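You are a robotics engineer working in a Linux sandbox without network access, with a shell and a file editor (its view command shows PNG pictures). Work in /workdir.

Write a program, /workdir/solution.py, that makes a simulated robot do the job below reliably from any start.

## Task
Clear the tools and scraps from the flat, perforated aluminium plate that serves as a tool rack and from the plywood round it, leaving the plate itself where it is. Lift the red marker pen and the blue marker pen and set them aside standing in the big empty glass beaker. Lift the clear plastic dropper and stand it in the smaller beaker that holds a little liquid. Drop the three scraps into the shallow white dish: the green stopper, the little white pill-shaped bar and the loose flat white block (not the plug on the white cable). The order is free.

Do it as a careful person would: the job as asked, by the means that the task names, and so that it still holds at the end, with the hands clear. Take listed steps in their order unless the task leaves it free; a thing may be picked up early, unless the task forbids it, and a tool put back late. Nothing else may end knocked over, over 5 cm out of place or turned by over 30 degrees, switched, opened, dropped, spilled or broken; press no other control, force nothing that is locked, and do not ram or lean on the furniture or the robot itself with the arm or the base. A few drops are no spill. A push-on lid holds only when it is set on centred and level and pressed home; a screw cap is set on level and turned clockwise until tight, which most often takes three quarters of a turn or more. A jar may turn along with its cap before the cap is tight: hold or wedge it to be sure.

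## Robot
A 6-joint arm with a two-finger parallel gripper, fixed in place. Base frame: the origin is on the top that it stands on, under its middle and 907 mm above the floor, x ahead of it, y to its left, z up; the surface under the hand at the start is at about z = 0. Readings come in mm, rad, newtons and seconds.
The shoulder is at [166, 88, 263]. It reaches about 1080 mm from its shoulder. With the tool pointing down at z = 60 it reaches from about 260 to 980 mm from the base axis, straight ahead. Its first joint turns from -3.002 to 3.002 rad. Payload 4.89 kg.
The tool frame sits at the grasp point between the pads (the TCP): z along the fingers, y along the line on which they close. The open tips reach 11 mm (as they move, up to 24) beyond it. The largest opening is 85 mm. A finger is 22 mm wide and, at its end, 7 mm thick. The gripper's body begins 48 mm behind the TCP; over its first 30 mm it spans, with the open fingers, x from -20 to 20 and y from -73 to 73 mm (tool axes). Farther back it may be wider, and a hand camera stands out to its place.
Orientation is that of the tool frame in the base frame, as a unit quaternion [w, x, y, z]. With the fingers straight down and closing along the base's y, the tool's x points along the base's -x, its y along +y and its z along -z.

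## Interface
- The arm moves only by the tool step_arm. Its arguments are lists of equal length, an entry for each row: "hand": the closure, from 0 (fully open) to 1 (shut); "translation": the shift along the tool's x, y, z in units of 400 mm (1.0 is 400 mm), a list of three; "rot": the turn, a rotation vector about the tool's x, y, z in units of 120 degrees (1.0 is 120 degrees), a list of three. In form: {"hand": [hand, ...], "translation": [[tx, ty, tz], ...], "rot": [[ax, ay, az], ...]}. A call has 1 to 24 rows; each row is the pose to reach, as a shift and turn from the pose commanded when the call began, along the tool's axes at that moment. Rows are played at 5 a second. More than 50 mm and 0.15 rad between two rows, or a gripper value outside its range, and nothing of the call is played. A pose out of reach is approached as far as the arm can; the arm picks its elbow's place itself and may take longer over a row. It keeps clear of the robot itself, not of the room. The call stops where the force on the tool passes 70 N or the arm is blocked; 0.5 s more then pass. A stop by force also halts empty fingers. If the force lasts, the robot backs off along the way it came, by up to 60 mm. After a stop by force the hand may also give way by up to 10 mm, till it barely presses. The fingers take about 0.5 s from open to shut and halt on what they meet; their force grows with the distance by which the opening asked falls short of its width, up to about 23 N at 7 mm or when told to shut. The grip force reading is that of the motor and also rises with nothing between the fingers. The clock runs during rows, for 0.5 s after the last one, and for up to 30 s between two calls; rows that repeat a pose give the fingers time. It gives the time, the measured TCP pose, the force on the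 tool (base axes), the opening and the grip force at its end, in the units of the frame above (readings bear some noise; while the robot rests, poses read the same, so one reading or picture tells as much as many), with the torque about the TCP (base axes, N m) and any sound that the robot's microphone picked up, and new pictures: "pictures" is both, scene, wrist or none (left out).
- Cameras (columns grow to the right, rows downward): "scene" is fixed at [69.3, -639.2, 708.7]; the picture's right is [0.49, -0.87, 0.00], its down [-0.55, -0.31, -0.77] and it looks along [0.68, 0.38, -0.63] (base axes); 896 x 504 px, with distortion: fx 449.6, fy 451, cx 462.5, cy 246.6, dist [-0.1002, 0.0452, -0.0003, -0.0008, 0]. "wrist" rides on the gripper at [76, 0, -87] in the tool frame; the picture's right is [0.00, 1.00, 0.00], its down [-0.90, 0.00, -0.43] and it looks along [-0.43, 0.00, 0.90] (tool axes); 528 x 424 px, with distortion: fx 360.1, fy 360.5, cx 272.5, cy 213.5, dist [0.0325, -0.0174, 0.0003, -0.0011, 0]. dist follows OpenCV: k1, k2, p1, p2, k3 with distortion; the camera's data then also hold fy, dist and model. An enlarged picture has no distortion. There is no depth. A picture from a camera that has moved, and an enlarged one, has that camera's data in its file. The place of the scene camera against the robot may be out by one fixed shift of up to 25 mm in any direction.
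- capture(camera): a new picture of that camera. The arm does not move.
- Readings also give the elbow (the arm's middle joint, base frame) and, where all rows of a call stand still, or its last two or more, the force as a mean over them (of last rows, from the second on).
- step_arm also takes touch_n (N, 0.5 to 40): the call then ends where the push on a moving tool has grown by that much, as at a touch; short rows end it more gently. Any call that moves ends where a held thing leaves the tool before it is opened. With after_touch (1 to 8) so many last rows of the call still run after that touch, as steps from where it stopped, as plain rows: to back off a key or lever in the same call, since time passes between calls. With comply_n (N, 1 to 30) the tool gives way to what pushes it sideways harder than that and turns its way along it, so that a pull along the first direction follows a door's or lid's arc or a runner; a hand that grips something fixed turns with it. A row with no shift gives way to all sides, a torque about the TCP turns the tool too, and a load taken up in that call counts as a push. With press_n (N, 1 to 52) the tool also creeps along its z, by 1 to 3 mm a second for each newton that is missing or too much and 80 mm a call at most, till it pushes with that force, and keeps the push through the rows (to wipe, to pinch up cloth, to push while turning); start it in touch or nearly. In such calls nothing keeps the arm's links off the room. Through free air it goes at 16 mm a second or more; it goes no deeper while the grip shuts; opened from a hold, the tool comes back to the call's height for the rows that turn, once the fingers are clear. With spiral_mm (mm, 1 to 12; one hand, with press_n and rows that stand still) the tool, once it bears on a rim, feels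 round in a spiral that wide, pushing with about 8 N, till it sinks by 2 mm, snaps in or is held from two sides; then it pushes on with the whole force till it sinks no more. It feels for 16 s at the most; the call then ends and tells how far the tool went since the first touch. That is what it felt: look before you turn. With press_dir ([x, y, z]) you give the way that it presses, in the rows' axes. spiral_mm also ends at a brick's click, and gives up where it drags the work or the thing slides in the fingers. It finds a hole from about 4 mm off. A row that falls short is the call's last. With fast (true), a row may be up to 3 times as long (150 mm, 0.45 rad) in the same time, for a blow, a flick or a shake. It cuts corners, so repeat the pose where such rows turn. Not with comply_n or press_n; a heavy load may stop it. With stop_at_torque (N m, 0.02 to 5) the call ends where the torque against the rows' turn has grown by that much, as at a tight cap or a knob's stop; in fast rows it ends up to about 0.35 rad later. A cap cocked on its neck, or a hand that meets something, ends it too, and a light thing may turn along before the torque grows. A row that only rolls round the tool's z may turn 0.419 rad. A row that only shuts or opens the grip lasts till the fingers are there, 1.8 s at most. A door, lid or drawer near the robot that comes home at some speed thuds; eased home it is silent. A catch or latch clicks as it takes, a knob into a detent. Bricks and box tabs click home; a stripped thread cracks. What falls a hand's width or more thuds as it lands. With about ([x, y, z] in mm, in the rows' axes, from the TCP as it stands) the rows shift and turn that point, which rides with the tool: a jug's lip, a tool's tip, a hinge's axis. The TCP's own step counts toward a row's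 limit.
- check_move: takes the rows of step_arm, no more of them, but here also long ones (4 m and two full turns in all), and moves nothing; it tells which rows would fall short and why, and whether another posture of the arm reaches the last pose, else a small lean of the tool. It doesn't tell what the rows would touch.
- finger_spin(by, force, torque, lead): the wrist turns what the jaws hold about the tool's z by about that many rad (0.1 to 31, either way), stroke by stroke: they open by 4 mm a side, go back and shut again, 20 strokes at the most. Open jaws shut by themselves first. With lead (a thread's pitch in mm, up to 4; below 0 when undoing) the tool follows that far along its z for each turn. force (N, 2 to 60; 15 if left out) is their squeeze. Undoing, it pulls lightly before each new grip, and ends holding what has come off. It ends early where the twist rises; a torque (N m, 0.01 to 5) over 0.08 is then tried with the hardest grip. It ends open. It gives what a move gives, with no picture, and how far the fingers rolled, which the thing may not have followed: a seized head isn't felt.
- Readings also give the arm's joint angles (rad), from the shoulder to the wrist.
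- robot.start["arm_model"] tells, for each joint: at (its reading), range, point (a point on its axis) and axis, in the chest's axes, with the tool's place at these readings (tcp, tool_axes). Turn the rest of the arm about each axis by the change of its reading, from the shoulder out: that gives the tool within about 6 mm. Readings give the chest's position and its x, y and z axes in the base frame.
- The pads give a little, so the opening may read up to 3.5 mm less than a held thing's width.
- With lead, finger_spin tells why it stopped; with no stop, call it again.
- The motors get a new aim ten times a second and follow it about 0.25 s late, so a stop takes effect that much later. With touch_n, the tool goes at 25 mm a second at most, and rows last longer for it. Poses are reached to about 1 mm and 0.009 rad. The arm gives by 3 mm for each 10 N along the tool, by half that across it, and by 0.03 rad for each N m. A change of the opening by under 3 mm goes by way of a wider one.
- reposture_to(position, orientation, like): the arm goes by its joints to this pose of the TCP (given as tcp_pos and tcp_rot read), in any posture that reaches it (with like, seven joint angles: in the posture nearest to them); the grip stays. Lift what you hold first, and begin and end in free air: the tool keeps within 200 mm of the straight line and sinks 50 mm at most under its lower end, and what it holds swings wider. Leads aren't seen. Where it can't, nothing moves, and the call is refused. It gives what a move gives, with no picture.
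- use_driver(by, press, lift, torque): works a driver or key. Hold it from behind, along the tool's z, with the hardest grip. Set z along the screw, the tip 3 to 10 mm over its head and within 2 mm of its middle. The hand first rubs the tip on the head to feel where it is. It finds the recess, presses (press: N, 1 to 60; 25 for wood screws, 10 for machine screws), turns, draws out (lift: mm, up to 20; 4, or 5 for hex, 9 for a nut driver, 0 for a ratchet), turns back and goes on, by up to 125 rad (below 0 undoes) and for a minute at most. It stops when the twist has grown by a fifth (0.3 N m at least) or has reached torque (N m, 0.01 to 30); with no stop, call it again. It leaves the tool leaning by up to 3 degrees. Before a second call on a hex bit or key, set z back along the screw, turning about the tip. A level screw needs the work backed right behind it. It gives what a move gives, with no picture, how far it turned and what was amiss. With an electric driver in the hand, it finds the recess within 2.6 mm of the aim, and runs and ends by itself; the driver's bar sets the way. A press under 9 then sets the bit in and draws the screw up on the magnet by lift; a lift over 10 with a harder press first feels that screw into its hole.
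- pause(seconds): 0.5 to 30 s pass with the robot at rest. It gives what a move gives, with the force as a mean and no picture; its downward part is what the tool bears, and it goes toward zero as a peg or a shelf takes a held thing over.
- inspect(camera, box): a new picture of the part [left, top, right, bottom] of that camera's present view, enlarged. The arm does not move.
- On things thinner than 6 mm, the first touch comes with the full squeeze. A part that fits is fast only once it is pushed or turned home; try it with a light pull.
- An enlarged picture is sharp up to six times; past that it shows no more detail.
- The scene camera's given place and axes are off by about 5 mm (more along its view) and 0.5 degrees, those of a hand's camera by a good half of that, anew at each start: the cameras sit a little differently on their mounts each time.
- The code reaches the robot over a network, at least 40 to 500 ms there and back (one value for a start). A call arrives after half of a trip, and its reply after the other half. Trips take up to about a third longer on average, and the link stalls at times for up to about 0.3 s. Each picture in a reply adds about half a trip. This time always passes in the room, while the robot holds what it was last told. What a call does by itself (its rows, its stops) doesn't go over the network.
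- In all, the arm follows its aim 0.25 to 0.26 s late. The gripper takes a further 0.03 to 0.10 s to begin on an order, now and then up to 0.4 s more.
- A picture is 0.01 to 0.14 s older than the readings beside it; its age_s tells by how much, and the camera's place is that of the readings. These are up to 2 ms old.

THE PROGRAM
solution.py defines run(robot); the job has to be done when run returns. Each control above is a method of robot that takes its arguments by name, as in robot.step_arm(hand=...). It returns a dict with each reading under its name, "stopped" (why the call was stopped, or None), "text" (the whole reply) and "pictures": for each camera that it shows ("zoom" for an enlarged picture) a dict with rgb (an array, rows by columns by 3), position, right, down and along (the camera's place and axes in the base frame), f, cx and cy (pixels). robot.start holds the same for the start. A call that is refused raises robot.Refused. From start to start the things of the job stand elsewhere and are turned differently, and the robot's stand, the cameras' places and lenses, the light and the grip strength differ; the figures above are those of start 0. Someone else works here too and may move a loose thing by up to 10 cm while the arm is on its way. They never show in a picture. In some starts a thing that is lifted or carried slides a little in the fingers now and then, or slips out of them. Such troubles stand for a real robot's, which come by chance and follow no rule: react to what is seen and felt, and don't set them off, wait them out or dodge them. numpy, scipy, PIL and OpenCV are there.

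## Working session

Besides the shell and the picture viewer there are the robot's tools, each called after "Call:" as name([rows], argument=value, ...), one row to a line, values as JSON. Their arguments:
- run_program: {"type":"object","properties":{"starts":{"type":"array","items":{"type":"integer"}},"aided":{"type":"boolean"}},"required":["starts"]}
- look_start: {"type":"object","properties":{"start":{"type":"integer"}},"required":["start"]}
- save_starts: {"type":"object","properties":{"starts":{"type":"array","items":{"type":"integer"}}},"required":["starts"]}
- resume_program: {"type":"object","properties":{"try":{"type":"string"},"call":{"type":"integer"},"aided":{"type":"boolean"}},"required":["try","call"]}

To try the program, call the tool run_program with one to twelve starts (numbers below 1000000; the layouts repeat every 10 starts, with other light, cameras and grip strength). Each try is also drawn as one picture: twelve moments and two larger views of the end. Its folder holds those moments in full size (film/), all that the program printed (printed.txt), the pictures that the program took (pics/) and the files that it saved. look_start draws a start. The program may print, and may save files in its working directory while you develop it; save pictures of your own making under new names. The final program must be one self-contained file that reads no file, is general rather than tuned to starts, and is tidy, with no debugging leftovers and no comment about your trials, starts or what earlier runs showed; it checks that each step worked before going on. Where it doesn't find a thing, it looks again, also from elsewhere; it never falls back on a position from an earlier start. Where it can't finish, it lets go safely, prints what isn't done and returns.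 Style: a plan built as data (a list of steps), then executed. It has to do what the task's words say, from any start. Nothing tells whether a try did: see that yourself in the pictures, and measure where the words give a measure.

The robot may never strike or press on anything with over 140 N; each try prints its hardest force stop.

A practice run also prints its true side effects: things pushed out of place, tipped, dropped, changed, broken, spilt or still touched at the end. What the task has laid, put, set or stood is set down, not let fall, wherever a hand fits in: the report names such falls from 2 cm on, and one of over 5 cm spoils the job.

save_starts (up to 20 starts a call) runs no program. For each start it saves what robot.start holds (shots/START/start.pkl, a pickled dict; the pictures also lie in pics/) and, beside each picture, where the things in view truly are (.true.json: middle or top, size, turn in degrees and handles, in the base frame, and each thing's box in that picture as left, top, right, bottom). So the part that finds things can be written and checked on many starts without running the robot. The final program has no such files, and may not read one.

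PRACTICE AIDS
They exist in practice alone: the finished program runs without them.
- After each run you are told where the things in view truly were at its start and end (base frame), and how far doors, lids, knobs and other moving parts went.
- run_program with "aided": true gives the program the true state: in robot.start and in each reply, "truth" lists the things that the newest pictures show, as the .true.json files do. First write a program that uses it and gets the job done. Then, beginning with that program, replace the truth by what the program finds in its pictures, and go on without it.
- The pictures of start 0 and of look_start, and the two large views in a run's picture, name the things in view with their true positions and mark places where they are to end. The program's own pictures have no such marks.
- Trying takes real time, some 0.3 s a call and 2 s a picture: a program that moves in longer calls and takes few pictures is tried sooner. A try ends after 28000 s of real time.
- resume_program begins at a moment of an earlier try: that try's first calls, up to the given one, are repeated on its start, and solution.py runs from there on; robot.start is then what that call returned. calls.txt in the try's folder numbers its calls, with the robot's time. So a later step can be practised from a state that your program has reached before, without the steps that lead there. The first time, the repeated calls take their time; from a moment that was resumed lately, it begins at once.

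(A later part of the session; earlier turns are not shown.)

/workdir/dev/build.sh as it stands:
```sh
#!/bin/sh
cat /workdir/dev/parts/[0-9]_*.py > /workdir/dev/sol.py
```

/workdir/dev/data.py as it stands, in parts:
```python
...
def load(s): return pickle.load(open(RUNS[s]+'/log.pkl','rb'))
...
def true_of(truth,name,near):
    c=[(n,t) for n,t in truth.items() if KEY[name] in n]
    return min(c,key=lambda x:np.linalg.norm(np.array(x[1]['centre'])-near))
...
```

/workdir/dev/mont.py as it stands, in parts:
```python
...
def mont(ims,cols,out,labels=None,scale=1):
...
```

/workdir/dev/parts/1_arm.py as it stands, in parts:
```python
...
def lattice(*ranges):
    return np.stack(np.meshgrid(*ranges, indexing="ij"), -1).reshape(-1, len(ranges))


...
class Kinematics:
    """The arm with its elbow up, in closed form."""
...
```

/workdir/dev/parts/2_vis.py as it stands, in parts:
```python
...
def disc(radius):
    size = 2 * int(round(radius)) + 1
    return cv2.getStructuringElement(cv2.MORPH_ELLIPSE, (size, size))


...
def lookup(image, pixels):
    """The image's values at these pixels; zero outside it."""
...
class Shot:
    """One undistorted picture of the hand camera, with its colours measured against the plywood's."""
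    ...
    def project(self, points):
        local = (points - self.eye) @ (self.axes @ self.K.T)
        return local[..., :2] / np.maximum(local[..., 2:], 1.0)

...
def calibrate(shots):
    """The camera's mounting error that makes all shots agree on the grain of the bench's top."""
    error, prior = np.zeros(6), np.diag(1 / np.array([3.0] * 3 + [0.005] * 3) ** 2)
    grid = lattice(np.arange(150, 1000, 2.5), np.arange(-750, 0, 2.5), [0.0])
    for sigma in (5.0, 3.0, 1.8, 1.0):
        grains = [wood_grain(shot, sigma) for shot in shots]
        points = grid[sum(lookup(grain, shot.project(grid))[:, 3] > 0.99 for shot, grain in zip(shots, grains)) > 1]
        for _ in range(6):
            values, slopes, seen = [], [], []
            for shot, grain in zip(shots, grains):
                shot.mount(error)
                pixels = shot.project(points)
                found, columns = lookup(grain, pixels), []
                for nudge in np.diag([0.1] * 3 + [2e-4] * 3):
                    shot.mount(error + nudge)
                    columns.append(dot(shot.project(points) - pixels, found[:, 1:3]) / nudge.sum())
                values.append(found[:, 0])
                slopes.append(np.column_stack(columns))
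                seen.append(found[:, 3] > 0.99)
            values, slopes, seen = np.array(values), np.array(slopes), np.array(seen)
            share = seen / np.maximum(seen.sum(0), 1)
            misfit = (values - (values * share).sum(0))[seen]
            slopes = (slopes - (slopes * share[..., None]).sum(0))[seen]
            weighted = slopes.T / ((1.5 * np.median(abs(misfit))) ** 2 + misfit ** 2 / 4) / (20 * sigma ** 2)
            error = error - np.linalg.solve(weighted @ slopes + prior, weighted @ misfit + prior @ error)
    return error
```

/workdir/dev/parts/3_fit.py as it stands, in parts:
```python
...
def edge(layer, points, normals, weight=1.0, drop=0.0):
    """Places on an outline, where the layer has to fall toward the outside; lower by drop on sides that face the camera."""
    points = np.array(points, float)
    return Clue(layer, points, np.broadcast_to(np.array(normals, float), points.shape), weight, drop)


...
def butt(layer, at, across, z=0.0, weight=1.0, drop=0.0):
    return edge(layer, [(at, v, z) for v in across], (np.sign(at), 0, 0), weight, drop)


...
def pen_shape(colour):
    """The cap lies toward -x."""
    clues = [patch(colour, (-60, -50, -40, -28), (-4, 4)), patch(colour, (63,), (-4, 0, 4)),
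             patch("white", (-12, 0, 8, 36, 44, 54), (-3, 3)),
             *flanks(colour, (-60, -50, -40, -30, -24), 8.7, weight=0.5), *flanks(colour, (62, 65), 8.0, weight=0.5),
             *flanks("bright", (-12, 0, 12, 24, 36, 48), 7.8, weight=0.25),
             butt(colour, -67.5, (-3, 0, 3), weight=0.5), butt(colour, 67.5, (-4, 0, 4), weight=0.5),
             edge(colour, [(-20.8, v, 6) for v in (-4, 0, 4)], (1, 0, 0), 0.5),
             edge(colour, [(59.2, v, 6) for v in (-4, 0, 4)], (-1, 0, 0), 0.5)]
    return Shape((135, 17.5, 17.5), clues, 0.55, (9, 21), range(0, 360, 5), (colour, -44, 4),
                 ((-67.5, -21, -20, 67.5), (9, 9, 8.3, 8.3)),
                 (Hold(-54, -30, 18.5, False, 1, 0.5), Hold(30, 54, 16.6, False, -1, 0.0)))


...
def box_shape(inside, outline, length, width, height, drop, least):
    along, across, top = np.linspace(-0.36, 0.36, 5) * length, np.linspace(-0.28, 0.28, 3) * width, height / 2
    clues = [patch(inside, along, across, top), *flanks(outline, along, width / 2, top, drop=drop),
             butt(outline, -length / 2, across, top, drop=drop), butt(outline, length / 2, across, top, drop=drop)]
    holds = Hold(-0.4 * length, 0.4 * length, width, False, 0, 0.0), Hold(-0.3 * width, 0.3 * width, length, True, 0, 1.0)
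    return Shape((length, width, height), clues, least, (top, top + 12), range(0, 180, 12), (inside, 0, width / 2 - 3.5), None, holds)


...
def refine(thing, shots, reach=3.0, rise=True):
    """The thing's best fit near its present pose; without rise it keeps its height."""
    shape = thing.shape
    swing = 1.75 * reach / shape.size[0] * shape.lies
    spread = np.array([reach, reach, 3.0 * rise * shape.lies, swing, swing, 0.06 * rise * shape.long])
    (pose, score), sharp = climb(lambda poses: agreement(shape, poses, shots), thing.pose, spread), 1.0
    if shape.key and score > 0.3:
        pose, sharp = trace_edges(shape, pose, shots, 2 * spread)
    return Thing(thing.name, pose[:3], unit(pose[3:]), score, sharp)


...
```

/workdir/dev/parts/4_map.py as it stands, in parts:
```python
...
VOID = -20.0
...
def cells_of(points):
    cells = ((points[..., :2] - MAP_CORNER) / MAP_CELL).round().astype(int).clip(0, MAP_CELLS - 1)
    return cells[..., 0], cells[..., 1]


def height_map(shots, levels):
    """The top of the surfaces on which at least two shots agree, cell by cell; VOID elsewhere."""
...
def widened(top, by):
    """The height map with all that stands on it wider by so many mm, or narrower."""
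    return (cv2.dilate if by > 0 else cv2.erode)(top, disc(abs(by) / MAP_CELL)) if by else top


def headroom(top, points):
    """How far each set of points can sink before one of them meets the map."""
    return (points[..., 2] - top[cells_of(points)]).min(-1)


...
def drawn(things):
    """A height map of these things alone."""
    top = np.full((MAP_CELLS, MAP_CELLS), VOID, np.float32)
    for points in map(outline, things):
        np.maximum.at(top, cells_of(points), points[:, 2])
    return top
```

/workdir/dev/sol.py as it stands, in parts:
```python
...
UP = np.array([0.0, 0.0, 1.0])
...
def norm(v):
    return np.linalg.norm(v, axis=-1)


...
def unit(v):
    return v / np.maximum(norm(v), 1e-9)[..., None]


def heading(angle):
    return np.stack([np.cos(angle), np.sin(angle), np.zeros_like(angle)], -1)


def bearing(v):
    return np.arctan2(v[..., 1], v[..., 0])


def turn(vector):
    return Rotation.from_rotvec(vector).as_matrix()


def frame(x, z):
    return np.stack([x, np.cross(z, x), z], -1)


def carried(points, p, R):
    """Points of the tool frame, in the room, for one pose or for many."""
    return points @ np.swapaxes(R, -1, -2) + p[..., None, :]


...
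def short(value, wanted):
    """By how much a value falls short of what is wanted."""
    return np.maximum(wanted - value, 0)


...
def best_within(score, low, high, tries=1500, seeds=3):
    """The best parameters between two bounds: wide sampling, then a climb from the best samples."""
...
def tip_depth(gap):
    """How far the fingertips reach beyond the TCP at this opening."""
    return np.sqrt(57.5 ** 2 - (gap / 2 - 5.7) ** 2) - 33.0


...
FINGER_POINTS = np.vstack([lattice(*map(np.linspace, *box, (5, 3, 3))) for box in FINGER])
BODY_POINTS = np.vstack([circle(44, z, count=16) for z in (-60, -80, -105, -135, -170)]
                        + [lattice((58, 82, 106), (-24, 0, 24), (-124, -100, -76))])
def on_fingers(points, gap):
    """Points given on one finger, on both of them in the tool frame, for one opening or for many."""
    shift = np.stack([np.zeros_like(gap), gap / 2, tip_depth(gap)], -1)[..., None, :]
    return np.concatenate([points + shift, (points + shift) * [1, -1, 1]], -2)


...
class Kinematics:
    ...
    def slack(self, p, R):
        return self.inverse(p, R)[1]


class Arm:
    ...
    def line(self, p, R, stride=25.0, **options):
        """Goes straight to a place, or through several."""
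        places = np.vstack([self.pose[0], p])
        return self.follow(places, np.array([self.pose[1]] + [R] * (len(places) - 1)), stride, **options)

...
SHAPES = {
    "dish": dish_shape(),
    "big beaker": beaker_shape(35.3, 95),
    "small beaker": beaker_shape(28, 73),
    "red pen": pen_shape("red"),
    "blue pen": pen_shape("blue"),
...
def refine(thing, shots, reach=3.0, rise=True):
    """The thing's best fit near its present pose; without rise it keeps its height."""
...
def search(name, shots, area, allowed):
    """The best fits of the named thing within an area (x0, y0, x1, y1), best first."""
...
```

```bash
cd /workdir/dev; sed -i 's/np.array(\[3.0\] \* 3 + \[0.005\] \* 3)/np.array([1.8, 1.8, 5.0, 0.004, 0.004, 0.004])/' parts/2_vis.py
cat >> parts/4_map.py <<'E'


def tall_parts(top):
    """What a coarse map shows to stand high, with the gaps in it closed."""
    high = cv2.medianBlur(cv2.morphologyEx(np.where(top > 32, top, VOID), cv2.MORPH_CLOSE, disc(2)), 5)
    return cv2.morphologyEx(high, cv2.MORPH_CLOSE, disc(9))


def without(thing, top):
    """A fine map with the thing taken out and the blind spots filled; wide ones may hide something shiny."""
    own = widened(drawn([thing]), 4.5)
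    mine = (own > VOID) & (top < own + 5)
    known = (top > VOID) & ~mine
    nearest = ndimage.distance_transform_edt(~known, return_distances=False, return_indices=True)
    enclosed = cv2.morphologyEx(np.uint8(known | mine), cv2.MORPH_CLOSE, disc(7)) > 0
    blind = cv2.morphologyEx(np.uint8(enclosed & ~known & (widened(own, 4.5) == VOID)), cv2.MORPH_OPEN, disc(2)) > 0
    filled = np.where(enclosed, top[tuple(nearest)], VOID)
    return cv2.medianBlur(np.float32(np.where(blind, np.maximum(filled, 7), filled)), 5)
E
cat > parts/5_plan.py <<'E'


# ---------------------------------------------------------------- planning

HOVER = 40.0        # the height over a grasp at which the hand takes its last look
SAFE_RADIUS = 900   # farther out, the room above the bench has not been seen

Grasp = namedtuple("Grasp", "p R gap depth hold cost")


def plan_grasp(thing, top, kinematics):
    """The best way to take the thing from straight above. At p the fingertips are level with its middle line."""
    shape = thing.shape
    maps = [(widened(top, by), weight) for by, weight in ((-3, 2.5), (-1.5, 0.8), (0, 0.4), (3, 0.2), (6, 0.08))]
    far = widened(top, 12)
    bite = min(0.4 * shape.size[2], 4.5)
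    middle = thing.centre + UP * (0 if shape.profile else shape.size[2] / 2 - min(0.4 * shape.size[2], 4))

    def poses(values, hold, way):
        place, skew, tilt, lean, left, right = values.T
        along = unit(np.cross(UP, thing.axis)) if hold.crosswise else thing.axis
        R = frame(way * heading(bearing(along) + skew), -UP) @ turn(tilt[:, None] * [0, 1, 0]) @ turn(lean[:, None] * [1, 0, 0])
        gap = hold.width / np.cos(skew) + 22 * abs(np.tan(skew)) + shape.size[2] / 2 * abs(np.tan(lean)) + left + right
        tips = middle + place[:, None] * along + R[..., 1] * ((left - right) / 2)[:, None]
        return tips - R[..., 2] * tip_depth(gap)[:, None], R, gap, along

    def score(values, hold, way):
        place, skew, tilt, lean, left, right = values.T
        p, R, gap, along = poses(values, hold, way)
        pads = on_fingers(FINGER_POINTS[:45], np.full(len(gap), hold.width + 2.0))
        fingers = carried(np.concatenate([on_fingers(FINGER_POINTS, gap), pads], 1), p, R)
        body = carried(BODY_POINTS, p, R)
        wanted = bite - 8 * abs(np.sin(tilt))
        cost = sum(weight * short(headroom(level, fingers), wanted) for level, weight in maps)
        cost += 0.1 * short(headroom(far, body), 25) + 1.0 * short(headroom(top, body), 12)
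        cost += 0.01 * short(SAFE_RADIUS, norm(body[..., :2]).max(1))
        cost += 200 * short(np.minimum(kinematics.slack(p, R), kinematics.slack(p + HOVER * UP, R)), 0.01)
        cost += 0.06 * ((6.5 - left) ** 2 + (6.5 - right) ** 2) + (lean / 0.15) ** 2
        if not hold.foot:
            return -(cost + hold.cost + (place / hold.last) ** 2 + (skew / 0.25) ** 2 + (tilt / 0.3) ** 2)
        raked = np.arcsin(hold.foot * R[..., 2] @ along)
        cost += ((raked - 0.25) / 0.17) ** 2 + (skew / 0.06) ** 2 + 1.5 * (hold.foot * way > 0)
        return -(cost + hold.cost + ((shape.size[0] / 2 + hold.foot * place - 18) / 9) ** 2)

    grasps = []
    for hold in shape.holds:
        skew = 0.12 if shape.long else 0.45
        for way in (1, -1):
            values, value = best_within(lambda values: score(values, hold, way),
                                        (hold.first, -skew, -0.4, -0.2, 2, 2), (hold.last, skew, 0.4, 0.2, 7, 7), 800, 2)
            p, R, gap, _ = poses(values[None], hold, way)
            depth = headroom(top, carried(on_fingers(FINGER_POINTS, gap), p, R))
            grasps.append(Grasp(p[0], R[0], gap[0], depth[0], hold, -value))
            grasps[-1].hold; plan_grasp.dbg[-value] = values
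    return min(grasps, key=lambda grasp: grasp.cost)
plan_grasp.dbg = {}
E
./build.sh
cat > t2.py <<'E'
from sol import *; from data import *; from mont import *; import time,sys,os
np.set_printoptions(precision=2,suppress=True,linewidth=170)
E=pickle.load(open('E3.pkl','rb'))
LOOSE=['red pen','blue pen','dropper','stopper','block','bar']
def prep(s):
    f='/tmp/prep%d.pkl'%s
    if os.path.exists(f): return pickle.load(open(f,'rb'))
    log,truth=load(s)
    sv=[Shot(r,E[s]) for r in log if r['tag']=='survey']; timber=np.median([x.timber for x in sv],0)
    sv=[Shot(r,E[s],timber) for r in log if r['tag']=='survey']
    things={}
    for n in SHAPES:
        t=time.time()
        ok=lambda g: np.all([norm(g[:,:2]-x.centre[:2])>x.shape.size[0]/2 for x in things.values() if not x.shape.lies]+[g[:,0]>0],0)
        r=search(n,sv,(150,-720,1020,0),ok); things[n]=r[0]
        o=[x for x in r if norm(x.centre-r[0].centre)>15]
        print(s,n,'%.2f %.2f'%(r[0].score,r[0].merit),'next %.2f'%o[0].merit if o else '',err(r[0],true_of(truth,n,r[0].centre)[1]),'%.1fs'%(time.time()-t))
    coarse=height_map(sv,np.arange(-3,115,3.0)); fine={}
    for n in LOOSE:
        tag,tr=true_of(truth,n,things[n].centre)
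        cl=[Shot(r,E[s],timber) for r in log if r['tag']==tag]
        things[n]=refine(things[n],cl); print('   close',n,'%.2f %.2f'%(things[n].score,things[n].merit),err(things[n],tr))
        fine[n]=height_map(cl,np.arange(-3,40,1.5))
    out=things,coarse,fine,timber
    pickle.dump(out,open(f,'wb')); return out
if __name__=='__main__':
    for s in map(int,sys.argv[1:]): prep(s)
E
(python t2.py 0 1 12 13 14 > o1.txt 2>&1 &  python t2.py 15 16 17 18 19 > o2.txt 2>&1; wait); cat o1.txt o2.txt | awk '{print}' | cut -c1-90 | head -75
```

```text
0 dish 0.85 0.36 next 0.18 [-0.6 -0.5 -0.5] yaw  45.0 pitch -0.0 0.6s
0 big beaker 0.86 0.86 next 0.49 [-1.6 -1.4 -0.5] yaw -36.0 pitch  0.0 1.3s
0 small beaker 0.69 0.69 next 0.45 [-0.6 -0.4 -0.5] yaw  46.0 pitch  0.0 1.2s
0 red pen 0.86 0.72 next 0.34 [ 1.0 -0.1 -0.3] yaw  -0.0 pitch -9.3 2.2s
0 blue pen 0.88 0.71 next 0.25 [-1.4  0.3  1.1] yaw   1.1 pitch -2.6 2.2s
0 dropper 0.87 0.63 next 0.48 [ 1.4  0.6 -0.2] yaw  -2.0 pitch  2.2 1.9s
0 stopper 0.85 0.72  [ 0.7 -0.4 -3.9] yaw -89.1 pitch -0.0 0.5s
0 block 0.96 0.92 next 0.46 [-0.9 -1.1 -1.3] yaw   0.6 pitch  0.0 1.3s
0 bar 0.95 0.86 next 0.62 [-1.0 -0.5  2.2] yaw   1.0 pitch  0.0 1.2s
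   close red pen 0.86 0.66 [ 1.6 -0.5  0.5] yaw  -0.2 pitch -7.7
   close blue pen 0.88 0.73 [-1.8  0.4  3.1] yaw   0.8 pitch -2.2
   close dropper 0.90 0.80 [ 1.8  0.3 -0.2] yaw  -2.0 pitch  2.2
   close stopper 0.88 0.79 [ 0.8 -0.5 -1.5] yaw  89.8 pitch -0.0
   close block 0.95 0.94 [-0.3 -1.3 -2.1] yaw   0.3 pitch  0.0
   close bar 0.94 0.89 [-0.7 -0.7  2.1] yaw   0.7 pitch  0.0
1 dish 0.85 0.34 next 0.15 [-0.1  0.0 -0.5] yaw  45.0 pitch  0.0 0.7s
1 big beaker 0.90 0.90 next 0.48 [ 0.2 -1.2 -0.5] yaw -89.0 pitch  0.0 1.3s
1 small beaker 0.63 0.63 next 0.50 [ 0.6  1.1 -0.5] yaw  36.0 pitch  0.0 1.3s
1 red pen 0.74 0.59 next 0.24 [0.9 0.6 0.5] yaw  -0.4 pitch  6.6 2.1s
1 blue pen 0.87 0.77 next 0.28 [0.5 0.3 2.9] yaw  -0.8 pitch  4.7 2.1s
1 dropper 0.87 0.71 next 0.35 [ 0.9 -0.0 -1.4] yaw   0.2 pitch -1.5 1.9s
1 stopper 0.86 0.73  [ 1.2 -0.7 -2.7] yaw -89.8 pitch -0.0 0.4s
1 block 0.96 0.93 next 0.49 [ 0.8 -0.4 -0.5] yaw   0.7 pitch  0.0 1.4s
1 bar 0.96 0.92 next 0.59 [-0.5 -0.1  2.5] yaw   0.8 pitch  0.0 1.4s
   close red pen 0.87 0.68 [0.6 0.6 1.6] yaw  -0.3 pitch  5.7
   close blue pen 0.89 0.76 [-0.2  0.1  3.7] yaw  -1.1 pitch  4.1
   close dropper 0.93 0.86 [ 0.5 -1.0 -3.0] yaw   0.2 pitch -2.6
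   close stopper 0.86 0.66 [ 0.8 -0.5 -3.3] yaw -89.3 pitch -0.0
   close block 0.95 0.94 [ 0.6 -0.6 -1.5] yaw   0.6 pitch  0.0
   close bar 0.95 0.90 [-0.3 -0.3  1.4] yaw   0.6 pitch  0.0
12 dish 0.83 0.38 next 0.12 [-0.3  0.2 -0.5] yaw  45.0 pitch  0.0 0.6s
12 big beaker 0.76 0.76 next 0.51 [-0.4  2.1 -0.5] yaw  88.0 pitch  0.0 1.4s
12 small beaker 0.62 0.62 next 0.52 [ 0.6  0.9 -0.5] yaw  56.0 pitch  0.0 1.3s
12 red pen 0.88 0.71 next 0.26 [-0.6  1.4 -0.4] yaw   0.3 pitch -2.7 2.1s
12 blue pen 0.88 0.74 next 0.21 [-0.2  0.2  0.5] yaw  -1.5 pitch -1.9 2.3s
12 dropper 0.88 0.72 next 0.33 [ 0.4 -0.2 -3.8] yaw   0.3 pitch -2.0 1.9s
12 stopper 0.78 0.49  [ 1.0  0.3 -4.6] yaw  89.4 pitch  0.0 0.6s
12 block 0.95 0.86 next 0.40 [-0.9 -0.0 -2.1] yaw   0.4 pitch  0.0 1.2s
12 bar 0.92 0.84 next 0.54 [-0.1  0.2  0.1] yaw   0.6 pitch  0.0 1.2s
   close red pen 0.89 0.76 [-2.8  0.7  3.4] yaw   0.1 pitch -2.1
   close blue pen 0.90 0.77 [-1.6 -0.1  3.1] yaw  -1.0 pitch -0.9
   close dropper 0.93 0.84 [-1.0 -0.8 -2.6] yaw   0.3 pitch -2.2
   close stopper 0.85 0.67 [-1.1 -0.5 -1.5] yaw  89.9 pitch  0.0
   close block 0.96 0.93 [-2.0 -0.4 -2.2] yaw   0.7 pitch  0.0
   close bar 0.94 0.90 [-2.6 -0.4  2.4] yaw   0.4 pitch  0.0
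13 dish 0.84 0.40 next 0.21 [-0.4  0.1 -0.5] yaw  45.0 pitch -0.0 0.6s
13 big beaker 0.89 0.89 next 0.48 [-1.1 -0.5 -0.5] yaw  36.0 pitch  0.0 1.3s
13 small beaker 0.70 0.70 next 0.41 [ 0.4  0.5 -0.5] yaw -40.0 pitch  0.0 1.3s
13 red pen 0.84 0.71 next 0.25 [ 1.2 -0.2  0.1] yaw  -0.1 pitch  1.5 1.9s
13 blue pen 0.87 0.68 next 0.26 [0.7 0.6 0.5] yaw  -0.7 pitch -2.6 2.0s
13 dropper 0.87 0.69 next 0.33 [-0.3 -0.1 -2.9] yaw   0.2 pitch -2.3 2.0s
13 stopper 0.84 0.69  [ 0.2  0.5 -2.0] yaw -88.8 pitch  0.0 0.4s
13 block 0.95 0.92 next 0.35 [-0.7 -0.6 -1.2] yaw   0.7 pitch  0.0 1.4s
13 bar 0.96 0.85 next 0.59 [-0.9 -0.4  1.3] yaw  -0.8 pitch -0.0 1.6s
   close red pen 0.88 0.71 [ 0.7 -0.6  0.1] yaw   0.0 pitch  1.9
   close blue pen 0.89 0.74 [0.1 0.4 1.8] yaw  -0.5 pitch -3.7
   close dropper 0.92 0.81 [-1.0 -0.9 -2.8] yaw   0.2 pitch -2.1
   close stopper 0.87 0.71 [-0.1 -0.1 -1.9] yaw  89.9 pitch  0.0
   close block 0.95 0.94 [-1.1 -0.9 -0.9] yaw   0.7 pitch  0.0
   close bar 0.96 0.86 [-1.0 -0.9  1.4] yaw   0.2 pitch -0.0
14 dish 0.85 0.42 next 0.16 [-0.7  0.2 -0.5] yaw  45.0 pitch -0.0 0.7s
14 big beaker 0.92 0.92 next 0.49 [ 0.9 -0.5 -0.5] yaw  17.0 pitch  0.0 1.4s
14 small beaker 0.63 0.63 next 0.51 [ 0.0 -0.6 -0.5] yaw  46.0 pitch  0.0 1.3s
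14 red pen 0.87 0.76 next 0.28 [ 0.2 -0.7  1.7] yaw   0.5 pitch  9.3 2.3s
14 blue pen 0.87 0.69 next 0.25 [-2.7  0.6  1.1] yaw   0.6 pitch -2.4 2.3s
14 dropper 0.87 0.74 next 0.50 [ 0.1 -1.1 -2.5] yaw  -0.4 pitch -2.5 2.0s
14 stopper 0.86 0.78  [-0.8 -1.5 -3.5] yaw -89.7 pitch  0.0 0.6s
14 block 0.95 0.92 next 0.43 [-0.1 -0.6 -1.3] yaw   0.5 pitch -0.0 1.5s
14 bar 0.95 0.90 next 0.61 [-1.3 -0.9  2.1] yaw  -0.7 pitch -0.0 1.4s
   close red pen 0.88 0.73 [-0.5 -0.3  3.7] yaw  -1.0 pitch  5.4
   close blue pen 0.89 0.76 [-3.1  1.4  2.2] yaw   0.7 pitch -2.4
   close dropper 0.88 0.81 [-0.7  0.3 -2.4] yaw  -0.4 pitch -1.7
   close stopper 0.87 0.75 [-0.5 -1.5 -4.3] yaw -89.0 pitch  0.0
   close block 0.95 0.93 [-0.3 -0.4 -2.2] yaw   0.3 pitch -0.0
   close bar 0.95 0.92 [-1.0 -0.5  1.7] yaw  -0.2 pitch -0.0
```

```bash
cd /workdir/dev; python - <<'E'
p='parts/3_fit.py'; s=open(p).read()
s=s.replace("""             butt(colour, -67.5, (-3, 0, 3), weight=0.5), butt(colour, 67.5, (-4, 0, 4), weight=0.5),
             edge(colour, [(-20.8, v, 6) for v in (-4, 0, 4)], (1, 0, 0), 0.5),
             edge(colour, [(59.2, v, 6) for v in (-4, 0, 4)], (-1, 0, 0), 0.5)]""","""             butt(colour, -67.5, (-3, 0, 3), 5, 0.5, 10), butt(colour, 67.5, (-3, 0, 3), 6, 0.5, 12),
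             edge(colour, [(-20.8, v, 8.2) for v in (-3, 0, 3)], (1, 0, 0), 0.5),
             edge(colour, [(59.2, v, 7.8) for v in (-3, 0, 3)], (-1, 0, 0), 0.5)]""")
s=s.replace("if shape.key and score > 0.3:","if shape.lies and score > 0.3:")
open(p,'w').write(s)
E
./build.sh
cat > t3.py <<'E'
from t2 import *
for s in RUNS:
    things,coarse,fine,timber=prep(s); log,truth=load(s); o=''
    for n in ('red pen','blue pen'):
        tag,tr=true_of(truth,n,things[n].centre)
        cl=[Shot(r,E[s],timber) for r in log if r['tag']==tag]
        t=refine(things[n],cl); o+=' | %.2f %.2f '%(t.score,t.merit)+err(t,tr)+' %s'%tr['foot_top_z']
    print(s,o)
E
python t3.py; grep -h "next\|stopper" o2.txt | awk '/bar|block|dropper|small|stopper/' | cut -c1-45 | paste - - - 
```

```text
0  | 0.84 0.73 [ 1.2 -0.1  0.1] yaw  -0.1 pitch -8.9 [-4.0, 43.0] | 0.89 0.76 [-0.7 -0.3 -0.2] yaw   0.6 pitch -1.3 [12.0, 30.0]
1  | 0.88 0.75 [ 0.3  0.7 -0.3] yaw  -0.3 pitch  7.6 [-2.0, 40.0] | 0.90 0.82 [ 0.7 -0.2  1.1] yaw  -0.6 pitch  5.4 [-1.0, 32.0]
12  | 0.90 0.81 [-2.3  0.4  0.2] yaw   0.0 pitch -0.8 [12.0, 30.0] | 0.90 0.82 [-0.9 -0.4  0.2] yaw  -0.8 pitch -0.5 [0.0, 18.0]
13  | 0.89 0.80 [ 0.6 -0.9 -0.4] yaw  -0.2 pitch  0.4 [0.0, 18.0] | 0.90 0.78 [ 0.2  0.3 -0.3] yaw  -0.2 pitch -1.5 [0.0, 18.0]
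14  | 0.89 0.77 [ 0.5 -0.6  0.2] yaw  -0.2 pitch  7.2 [-2.0, 37.0] | 0.88 0.74 [-1.6  0.3 -1.1] yaw   0.2 pitch -1.6 [12.0, 30.0]
15  | 0.90 0.82 [-2.3 -0.2  0.3] yaw  -0.2 pitch -2.0 [9.0, 31.0] | 0.90 0.81 [-2.7  0.0 -0.4] yaw   0.2 pitch -0.8 [12.0, 30.0]
16  | 0.90 0.83 [ 0.7 -0.9  0.0] yaw  -0.4 pitch  0.2 [-3.0, 20.0] | 0.89 0.73 [-1.0  0.0 -1.0] yaw  -0.1 pitch -1.2 [12.0, 30.0]
17  | 0.89 0.78 [1.1 0.8 0.3] yaw  -0.0 pitch -0.7 [0.0, 18.0] | 0.90 0.80 [ 1.7 -0.1  0.9] yaw  -0.7 pitch  6.0 [-1.0, 31.0]
18  | 0.88 0.80 [ 1.0 -2.4 -0.1] yaw   0.1 pitch  0.2 [0.0, 18.0] | 0.88 0.73 [-1.7 -0.1  0.1] yaw  -0.3 pitch -0.8 [12.0, 30.0]
19  | 0.85 0.77 [-1.8 -0.9 -0.6] yaw   0.3 pitch  3.5 [-3.0, 29.0] | 0.90 0.80 [-0.0  0.0 -0.2] yaw  -0.3 pitch  6.4 [-1.0, 32.0]
15 small beaker 0.70 0.70 next 0.43 [-0.6 -0.	15 dropper 0.86 0.61 next 0.46 [-0.5 -0.8 -3.	15 stopper 0.83 0.64  [-0.0 -0.1 -4.4] yaw  8
15 block 0.95 0.88 next 0.42 [-1.3 -0.9 -2.0]	15 bar 0.96 0.91 next 0.72 [-1.1 -0.4  1.8] y	   close stopper 0.88 0.74 [-1.4 -0.8 -1.4] y
16 small beaker 0.66 0.66 next 0.50 [-0.6 -0.	16 dropper 0.91 0.75 next 0.36 [-0.6 -0.6 -3.	16 stopper 0.82 0.68  [-0.2 -0.2 -3.7] yaw  8
16 block 0.95 0.93 next 0.41 [-0.6 -0.5 -1.6]	16 bar 0.92 0.81 next 0.61 [-0.7 -1.3  1.5] y	   close stopper 0.85 0.65 [-0.6 -0.7 -1.7] y
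17 small beaker 0.63 0.63 next 0.51 [-0.1 -0.	17 dropper 0.88 0.75 next 0.27 [-0.5  1.0  0.	17 stopper 0.82 0.60  [ 0.1  0.1 -1.8] yaw -8
17 block 0.94 0.92 next 0.47 [ 0.1  0.2 -2.2]	17 bar 0.95 0.90 next 0.63 [-0.5 -0.5  1.9] y	   close stopper 0.88 0.75 [-0.0 -0.2  0.3] y
18 small beaker 0.66 0.66 next 0.41 [-0.6 -0.	18 dropper 0.76 0.62 next 0.40 [-0.2 -2.8 -0.	18 stopper 0.81 0.65  [ 0.8 -0.2 -2.9] yaw -8
18 block 0.95 0.92 next 0.48 [ 0.2 -0.7 -2.1]	18 bar 0.94 0.91 next 0.59 [-0.2 -1.3  1.6] y	   close stopper 0.84 0.61 [ 0.8 -0.7 -3.3] y
19 small beaker 0.68 0.68 next 0.42 [ 0.1  0.	19 dropper 0.80 0.62 next 0.37 [ 1.2 -1.8 -0.	19 stopper 0.83 0.60  [ 3.1  1.7 -6.0] yaw  8
19 block 0.96 0.93 next 0.38 [ 0.3  0.2 -1.0]	19 bar 0.96 0.87 next 0.59 [-0.2 -0.6  1.5] y	   close stopper 0.84 0.62 [ 0.4  1.2 -1.4] y
```

```bash
cd /workdir/dev; cat > t4.py <<'E'
from t2 import *
def draw(top,g,thing,shot,half=60):
    c=g.p+g.R[:,2]*24
    xs=c[0]+np.arange(half,-half,-.5); ys=c[1]+np.arange(half,-half,-.5)
    G=lattice(xs,ys,[thing.centre[2]]).reshape(len(xs),len(ys),3)
    H=top[cells_of(G)]
    a=cv2.applyColorMap(np.uint8(np.clip((H+3)/36,0,1)*255),cv2.COLORMAP_TURBO); a[H<=VOID]=0
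    b=np.uint8(lookup(shot.rgb,shot.project(G)).clip(0,255))[...,::-1].copy()
    px=lambda P: np.int32(np.stack([(c[1]+half-P[...,1])*2,(c[0]+half-P[...,0])*2],-1))
    for im in (a,b):
        pad=np.array([(-11,0,0),(11,0,0),(11,7.5,0),(-11,7.5,0)],float)
        for part in np.split(px(carried(on_fingers(pad,g.gap),g.p,g.R)),2): cv2.polylines(im,[part],True,(255,0,255),1)
        cv2.arrowedLine(im,tuple(px(c)),tuple(px(c+g.R[:,0]*40)),(0,255,255),1)
    return np.vstack([b,a])
ims=[];lab=[]
for s in map(int,sys.argv[1:]):
    things,coarse,fine,timber=prep(s); log,truth=load(s); kin=Kinematics(log[0]); tall=tall_parts(coarse)
    pend=dict(things)
    for n in ['stopper','block','bar','blue pen','red pen','dropper']:
        th=pend.pop(n); t=time.time()
        top=np.max([without(th,fine[n]),tall,drawn(pend.values())],0)
        g=plan_grasp(th,top,kin); v=plan_grasp.dbg[g.cost]
        print(s,n,'cost %.1f depth %.1f gap %.1f'%(g.cost,g.depth,g.gap),v*[1,57.3,57.3,57.3,1,1],'cross' if g.hold.crosswise else '','camlow' if g.hold.foot*g.R[:,0]@th.axis<0 else '','%.1fs'%(time.time()-t))
        tag,tr=true_of(truth,n,th.centre)
        ims.append(draw(top,g,th,Shot([r for r in log if r['tag']==tag][-1],E[s],timber))); lab.append('%d %s %.1f'%(s,n,g.cost))
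mont(ims,6,'m0.png',lab)
E
python t4.py 0 12 16
```

```text
Traceback (most recent call last):
  File "/workdir/dev/t4.py", line 22, in <module>
    g=plan_grasp(th,top,kin); v=plan_grasp.dbg[g.cost]
  File "/workdir/dev/sol.py", line 785, in plan_grasp
    values, value = best_within(lambda values: score(values, hold, way),
                    ~~~~~~~~~~~^^^^^^^^^^^^^^^^^^^^^^^^^^^^^^^^^^^^^^^^^
  File "/workdir/dev/sol.py", line 95, in best_within
    results = [climb(bounded, guess, (high - low) / 8, 12) for guess in guesses[np.argsort(-score(guesses))[:seeds]]]
                                                                                            ~~~~~^^^^^^^^^
  File "/workdir/dev/sol.py", line 785, in <lambda>
    values, value = best_within(lambda values: score(values, hold, way),
                                               ~~~~~^^^^^^^^^^^^^^^^^^^
  File "/workdir/dev/sol.py", line 765, in score
    p, R, gap, along = poses(values, hold, way)
                       ~~~~~^^^^^^^^^^^^^^^^^^^
  File "/workdir/dev/sol.py", line 758, in poses
    R = frame(way * heading(bearing(along) + skew), -UP) @ turn(tilt[:, None] * [0, 1, 0]) @ turn(lean[:, None] * [1, 0, 0])
        ~~~~~^^^^^^^^^^^^^^^^^^^^^^^^^^^^^^^^^^^^^^^^^^^
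  File "/workdir/dev/sol.py", line 52, in frame
    return np.stack([x, np.cross(z, x), z], -1)
           ~~~~~~~~^^^^^^^^^^^^^^^^^^^^^^^^^^^^
ValueError: all input arrays must have the same shape
```

View /workdir/dev/m0.png

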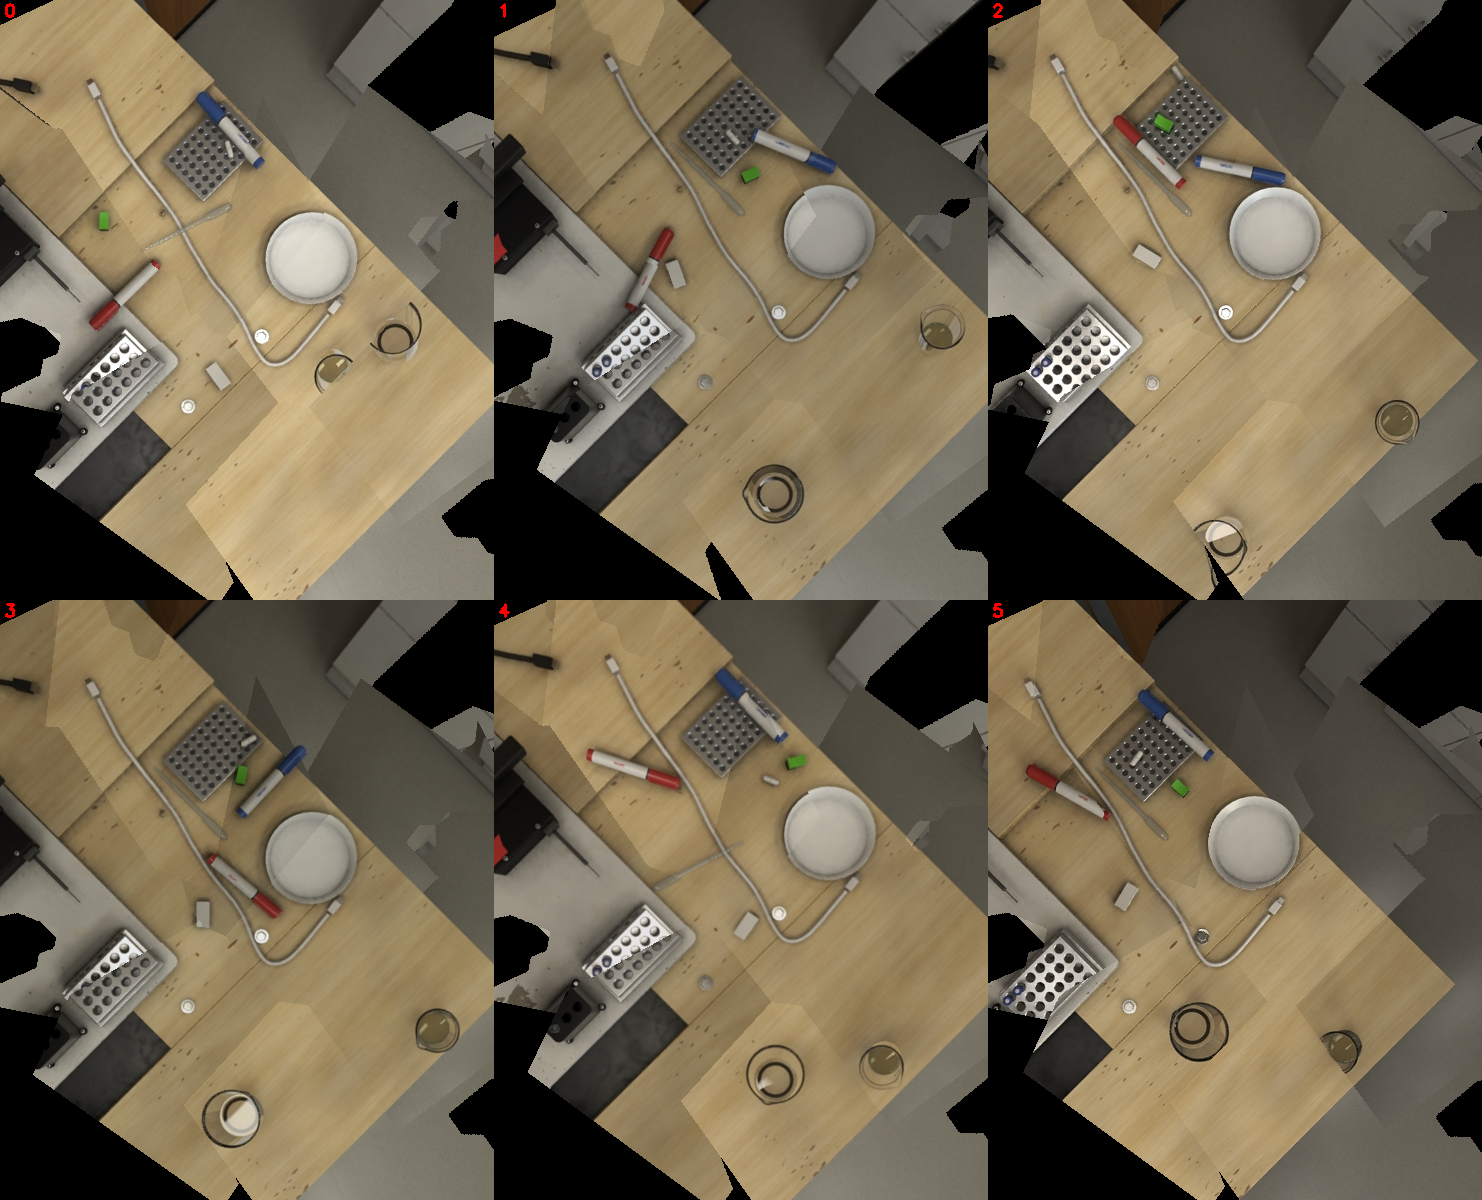

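```bash
cd /workdir/dev; python - <<'E'
p='parts/1_arm.py'; s=open(p).read()
s=s.replace("np.stack([x, np.cross(z, x), z], -1)","np.stack(np.broadcast_arrays(x, np.cross(z, x), z), -1)")
open(p,'w').write(s)
p='parts/3_fit.py'; s=open(p).read()
s=s.replace("""    along, across, top = np.linspace(-0.36, 0.36, 5) * length, np.linspace(-0.28, 0.28, 3) * width, height / 2
""","""    \"\"\"The outline shows a little under the top, as the edges are rounded.\"\"\"
    along, across, top = np.linspace(-0.36, 0.36, 5) * length, np.linspace(-0.28, 0.28, 3) * width, height / 2 - 1.8
""")
s=s.replace("least, (top, top + 12), range(0, 180, 12), (inside, 0, width / 2 - 3.5), None, holds)","least, (height / 2, height / 2 + 12), range(0, 180, 12),\n                 (inside, 0, width / 2 - 3.5), None, holds)")
open(p,'w').write(s)
E
./build.sh; rm /tmp/prep*; (python t2.py 0 1 12 13 14 > o1.txt 2>&1 &  python t2.py 15 16 17 18 19 > o2.txt 2>&1; wait); python t4.py 0 12 16
```

```text
0 stopper cost 0.0 depth 14.3 gap 25.5 [ 0.01  0.01  0.01 -0.    6.5   6.5 ]   1.0s
0 block cost 1.0 depth 2.8 gap 31.9 [-12.16   0.56   3.65  -2.24   5.91   5.61]   0.9s
0 bar cost 8.7 depth -2.7 gap 16.4 [-10.    -0.61 -22.92   1.92   5.56   2.  ]   0.5s
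0 blue pen cost 0.4 depth 7.4 gap 29.6 [ 49.45  -0.07 -15.7    0.71   6.74   6.17]  camlow 1.0s
0 red pen cost 2.9 depth 2.3 gap 28.0 [ 53.05  -0.26 -22.92   8.63   3.98   5.98]  camlow 0.9s
0 dropper cost 4.4 depth 1.8 gap 23.3 [-63.    -0.34 -18.17   2.27   5.54   4.67]  camlow 0.5s
12 stopper cost 0.6 depth 5.3 gap 25.6 [-0.1   0.11 -0.49  0.53  6.54  6.46]   1.1s
12 block cost 3.0 depth 1.9 gap 30.6 [16.    0.02 -9.59 -0.35  7.    3.59]   1.0s
12 bar cost 14.4 depth -2.1 gap 17.5 [  5.16  -0.12 -19.62  -0.14   3.81   5.11]   0.5s
12 blue pen cost 6.2 depth 2.3 gap 26.7 [ 32.41  -0.9  -11.17  -6.47   5.2    3.52]  camlow 1.0s
12 red pen cost 2.2 depth 6.1 gap 29.7 [ 36.97   0.41 -15.57   1.63   6.4    6.34]  camlow 1.0s
12 dropper cost 0.2 depth 3.6 gap 24.5 [-61.73  -0.06  -8.71   0.01   5.83   5.92]  camlow 0.5s
16 stopper cost 0.4 depth 15.2 gap 25.6 [-0.21 -0.12 -1.07  0.49  6.53  6.47]   0.9s
16 block cost 2.4 depth 2.1 gap 30.9 [15.72  0.88 -8.19  1.4   5.05  5.41]   1.0s
16 bar cost 8.5 depth -0.9 gap 25.0 [ -1.18  17.18 -11.64   4.44   3.59   5.38]   0.5s
16 blue pen cost 2.0 depth 10.0 gap 31.7 [-48.24   0.05 -12.48  -1.31   6.6    6.42]  camlow 0.9s
16 red pen cost 2.5 depth 2.8 gap 29.9 [-51.76  -0.   -15.93   0.04   6.68   4.67]  camlow 0.9s
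16 dropper cost 0.9 depth 2.9 gap 25.4 [-56.68  -0.01 -13.24  -2.1    6.41   6.05]  camlow 0.5s
```

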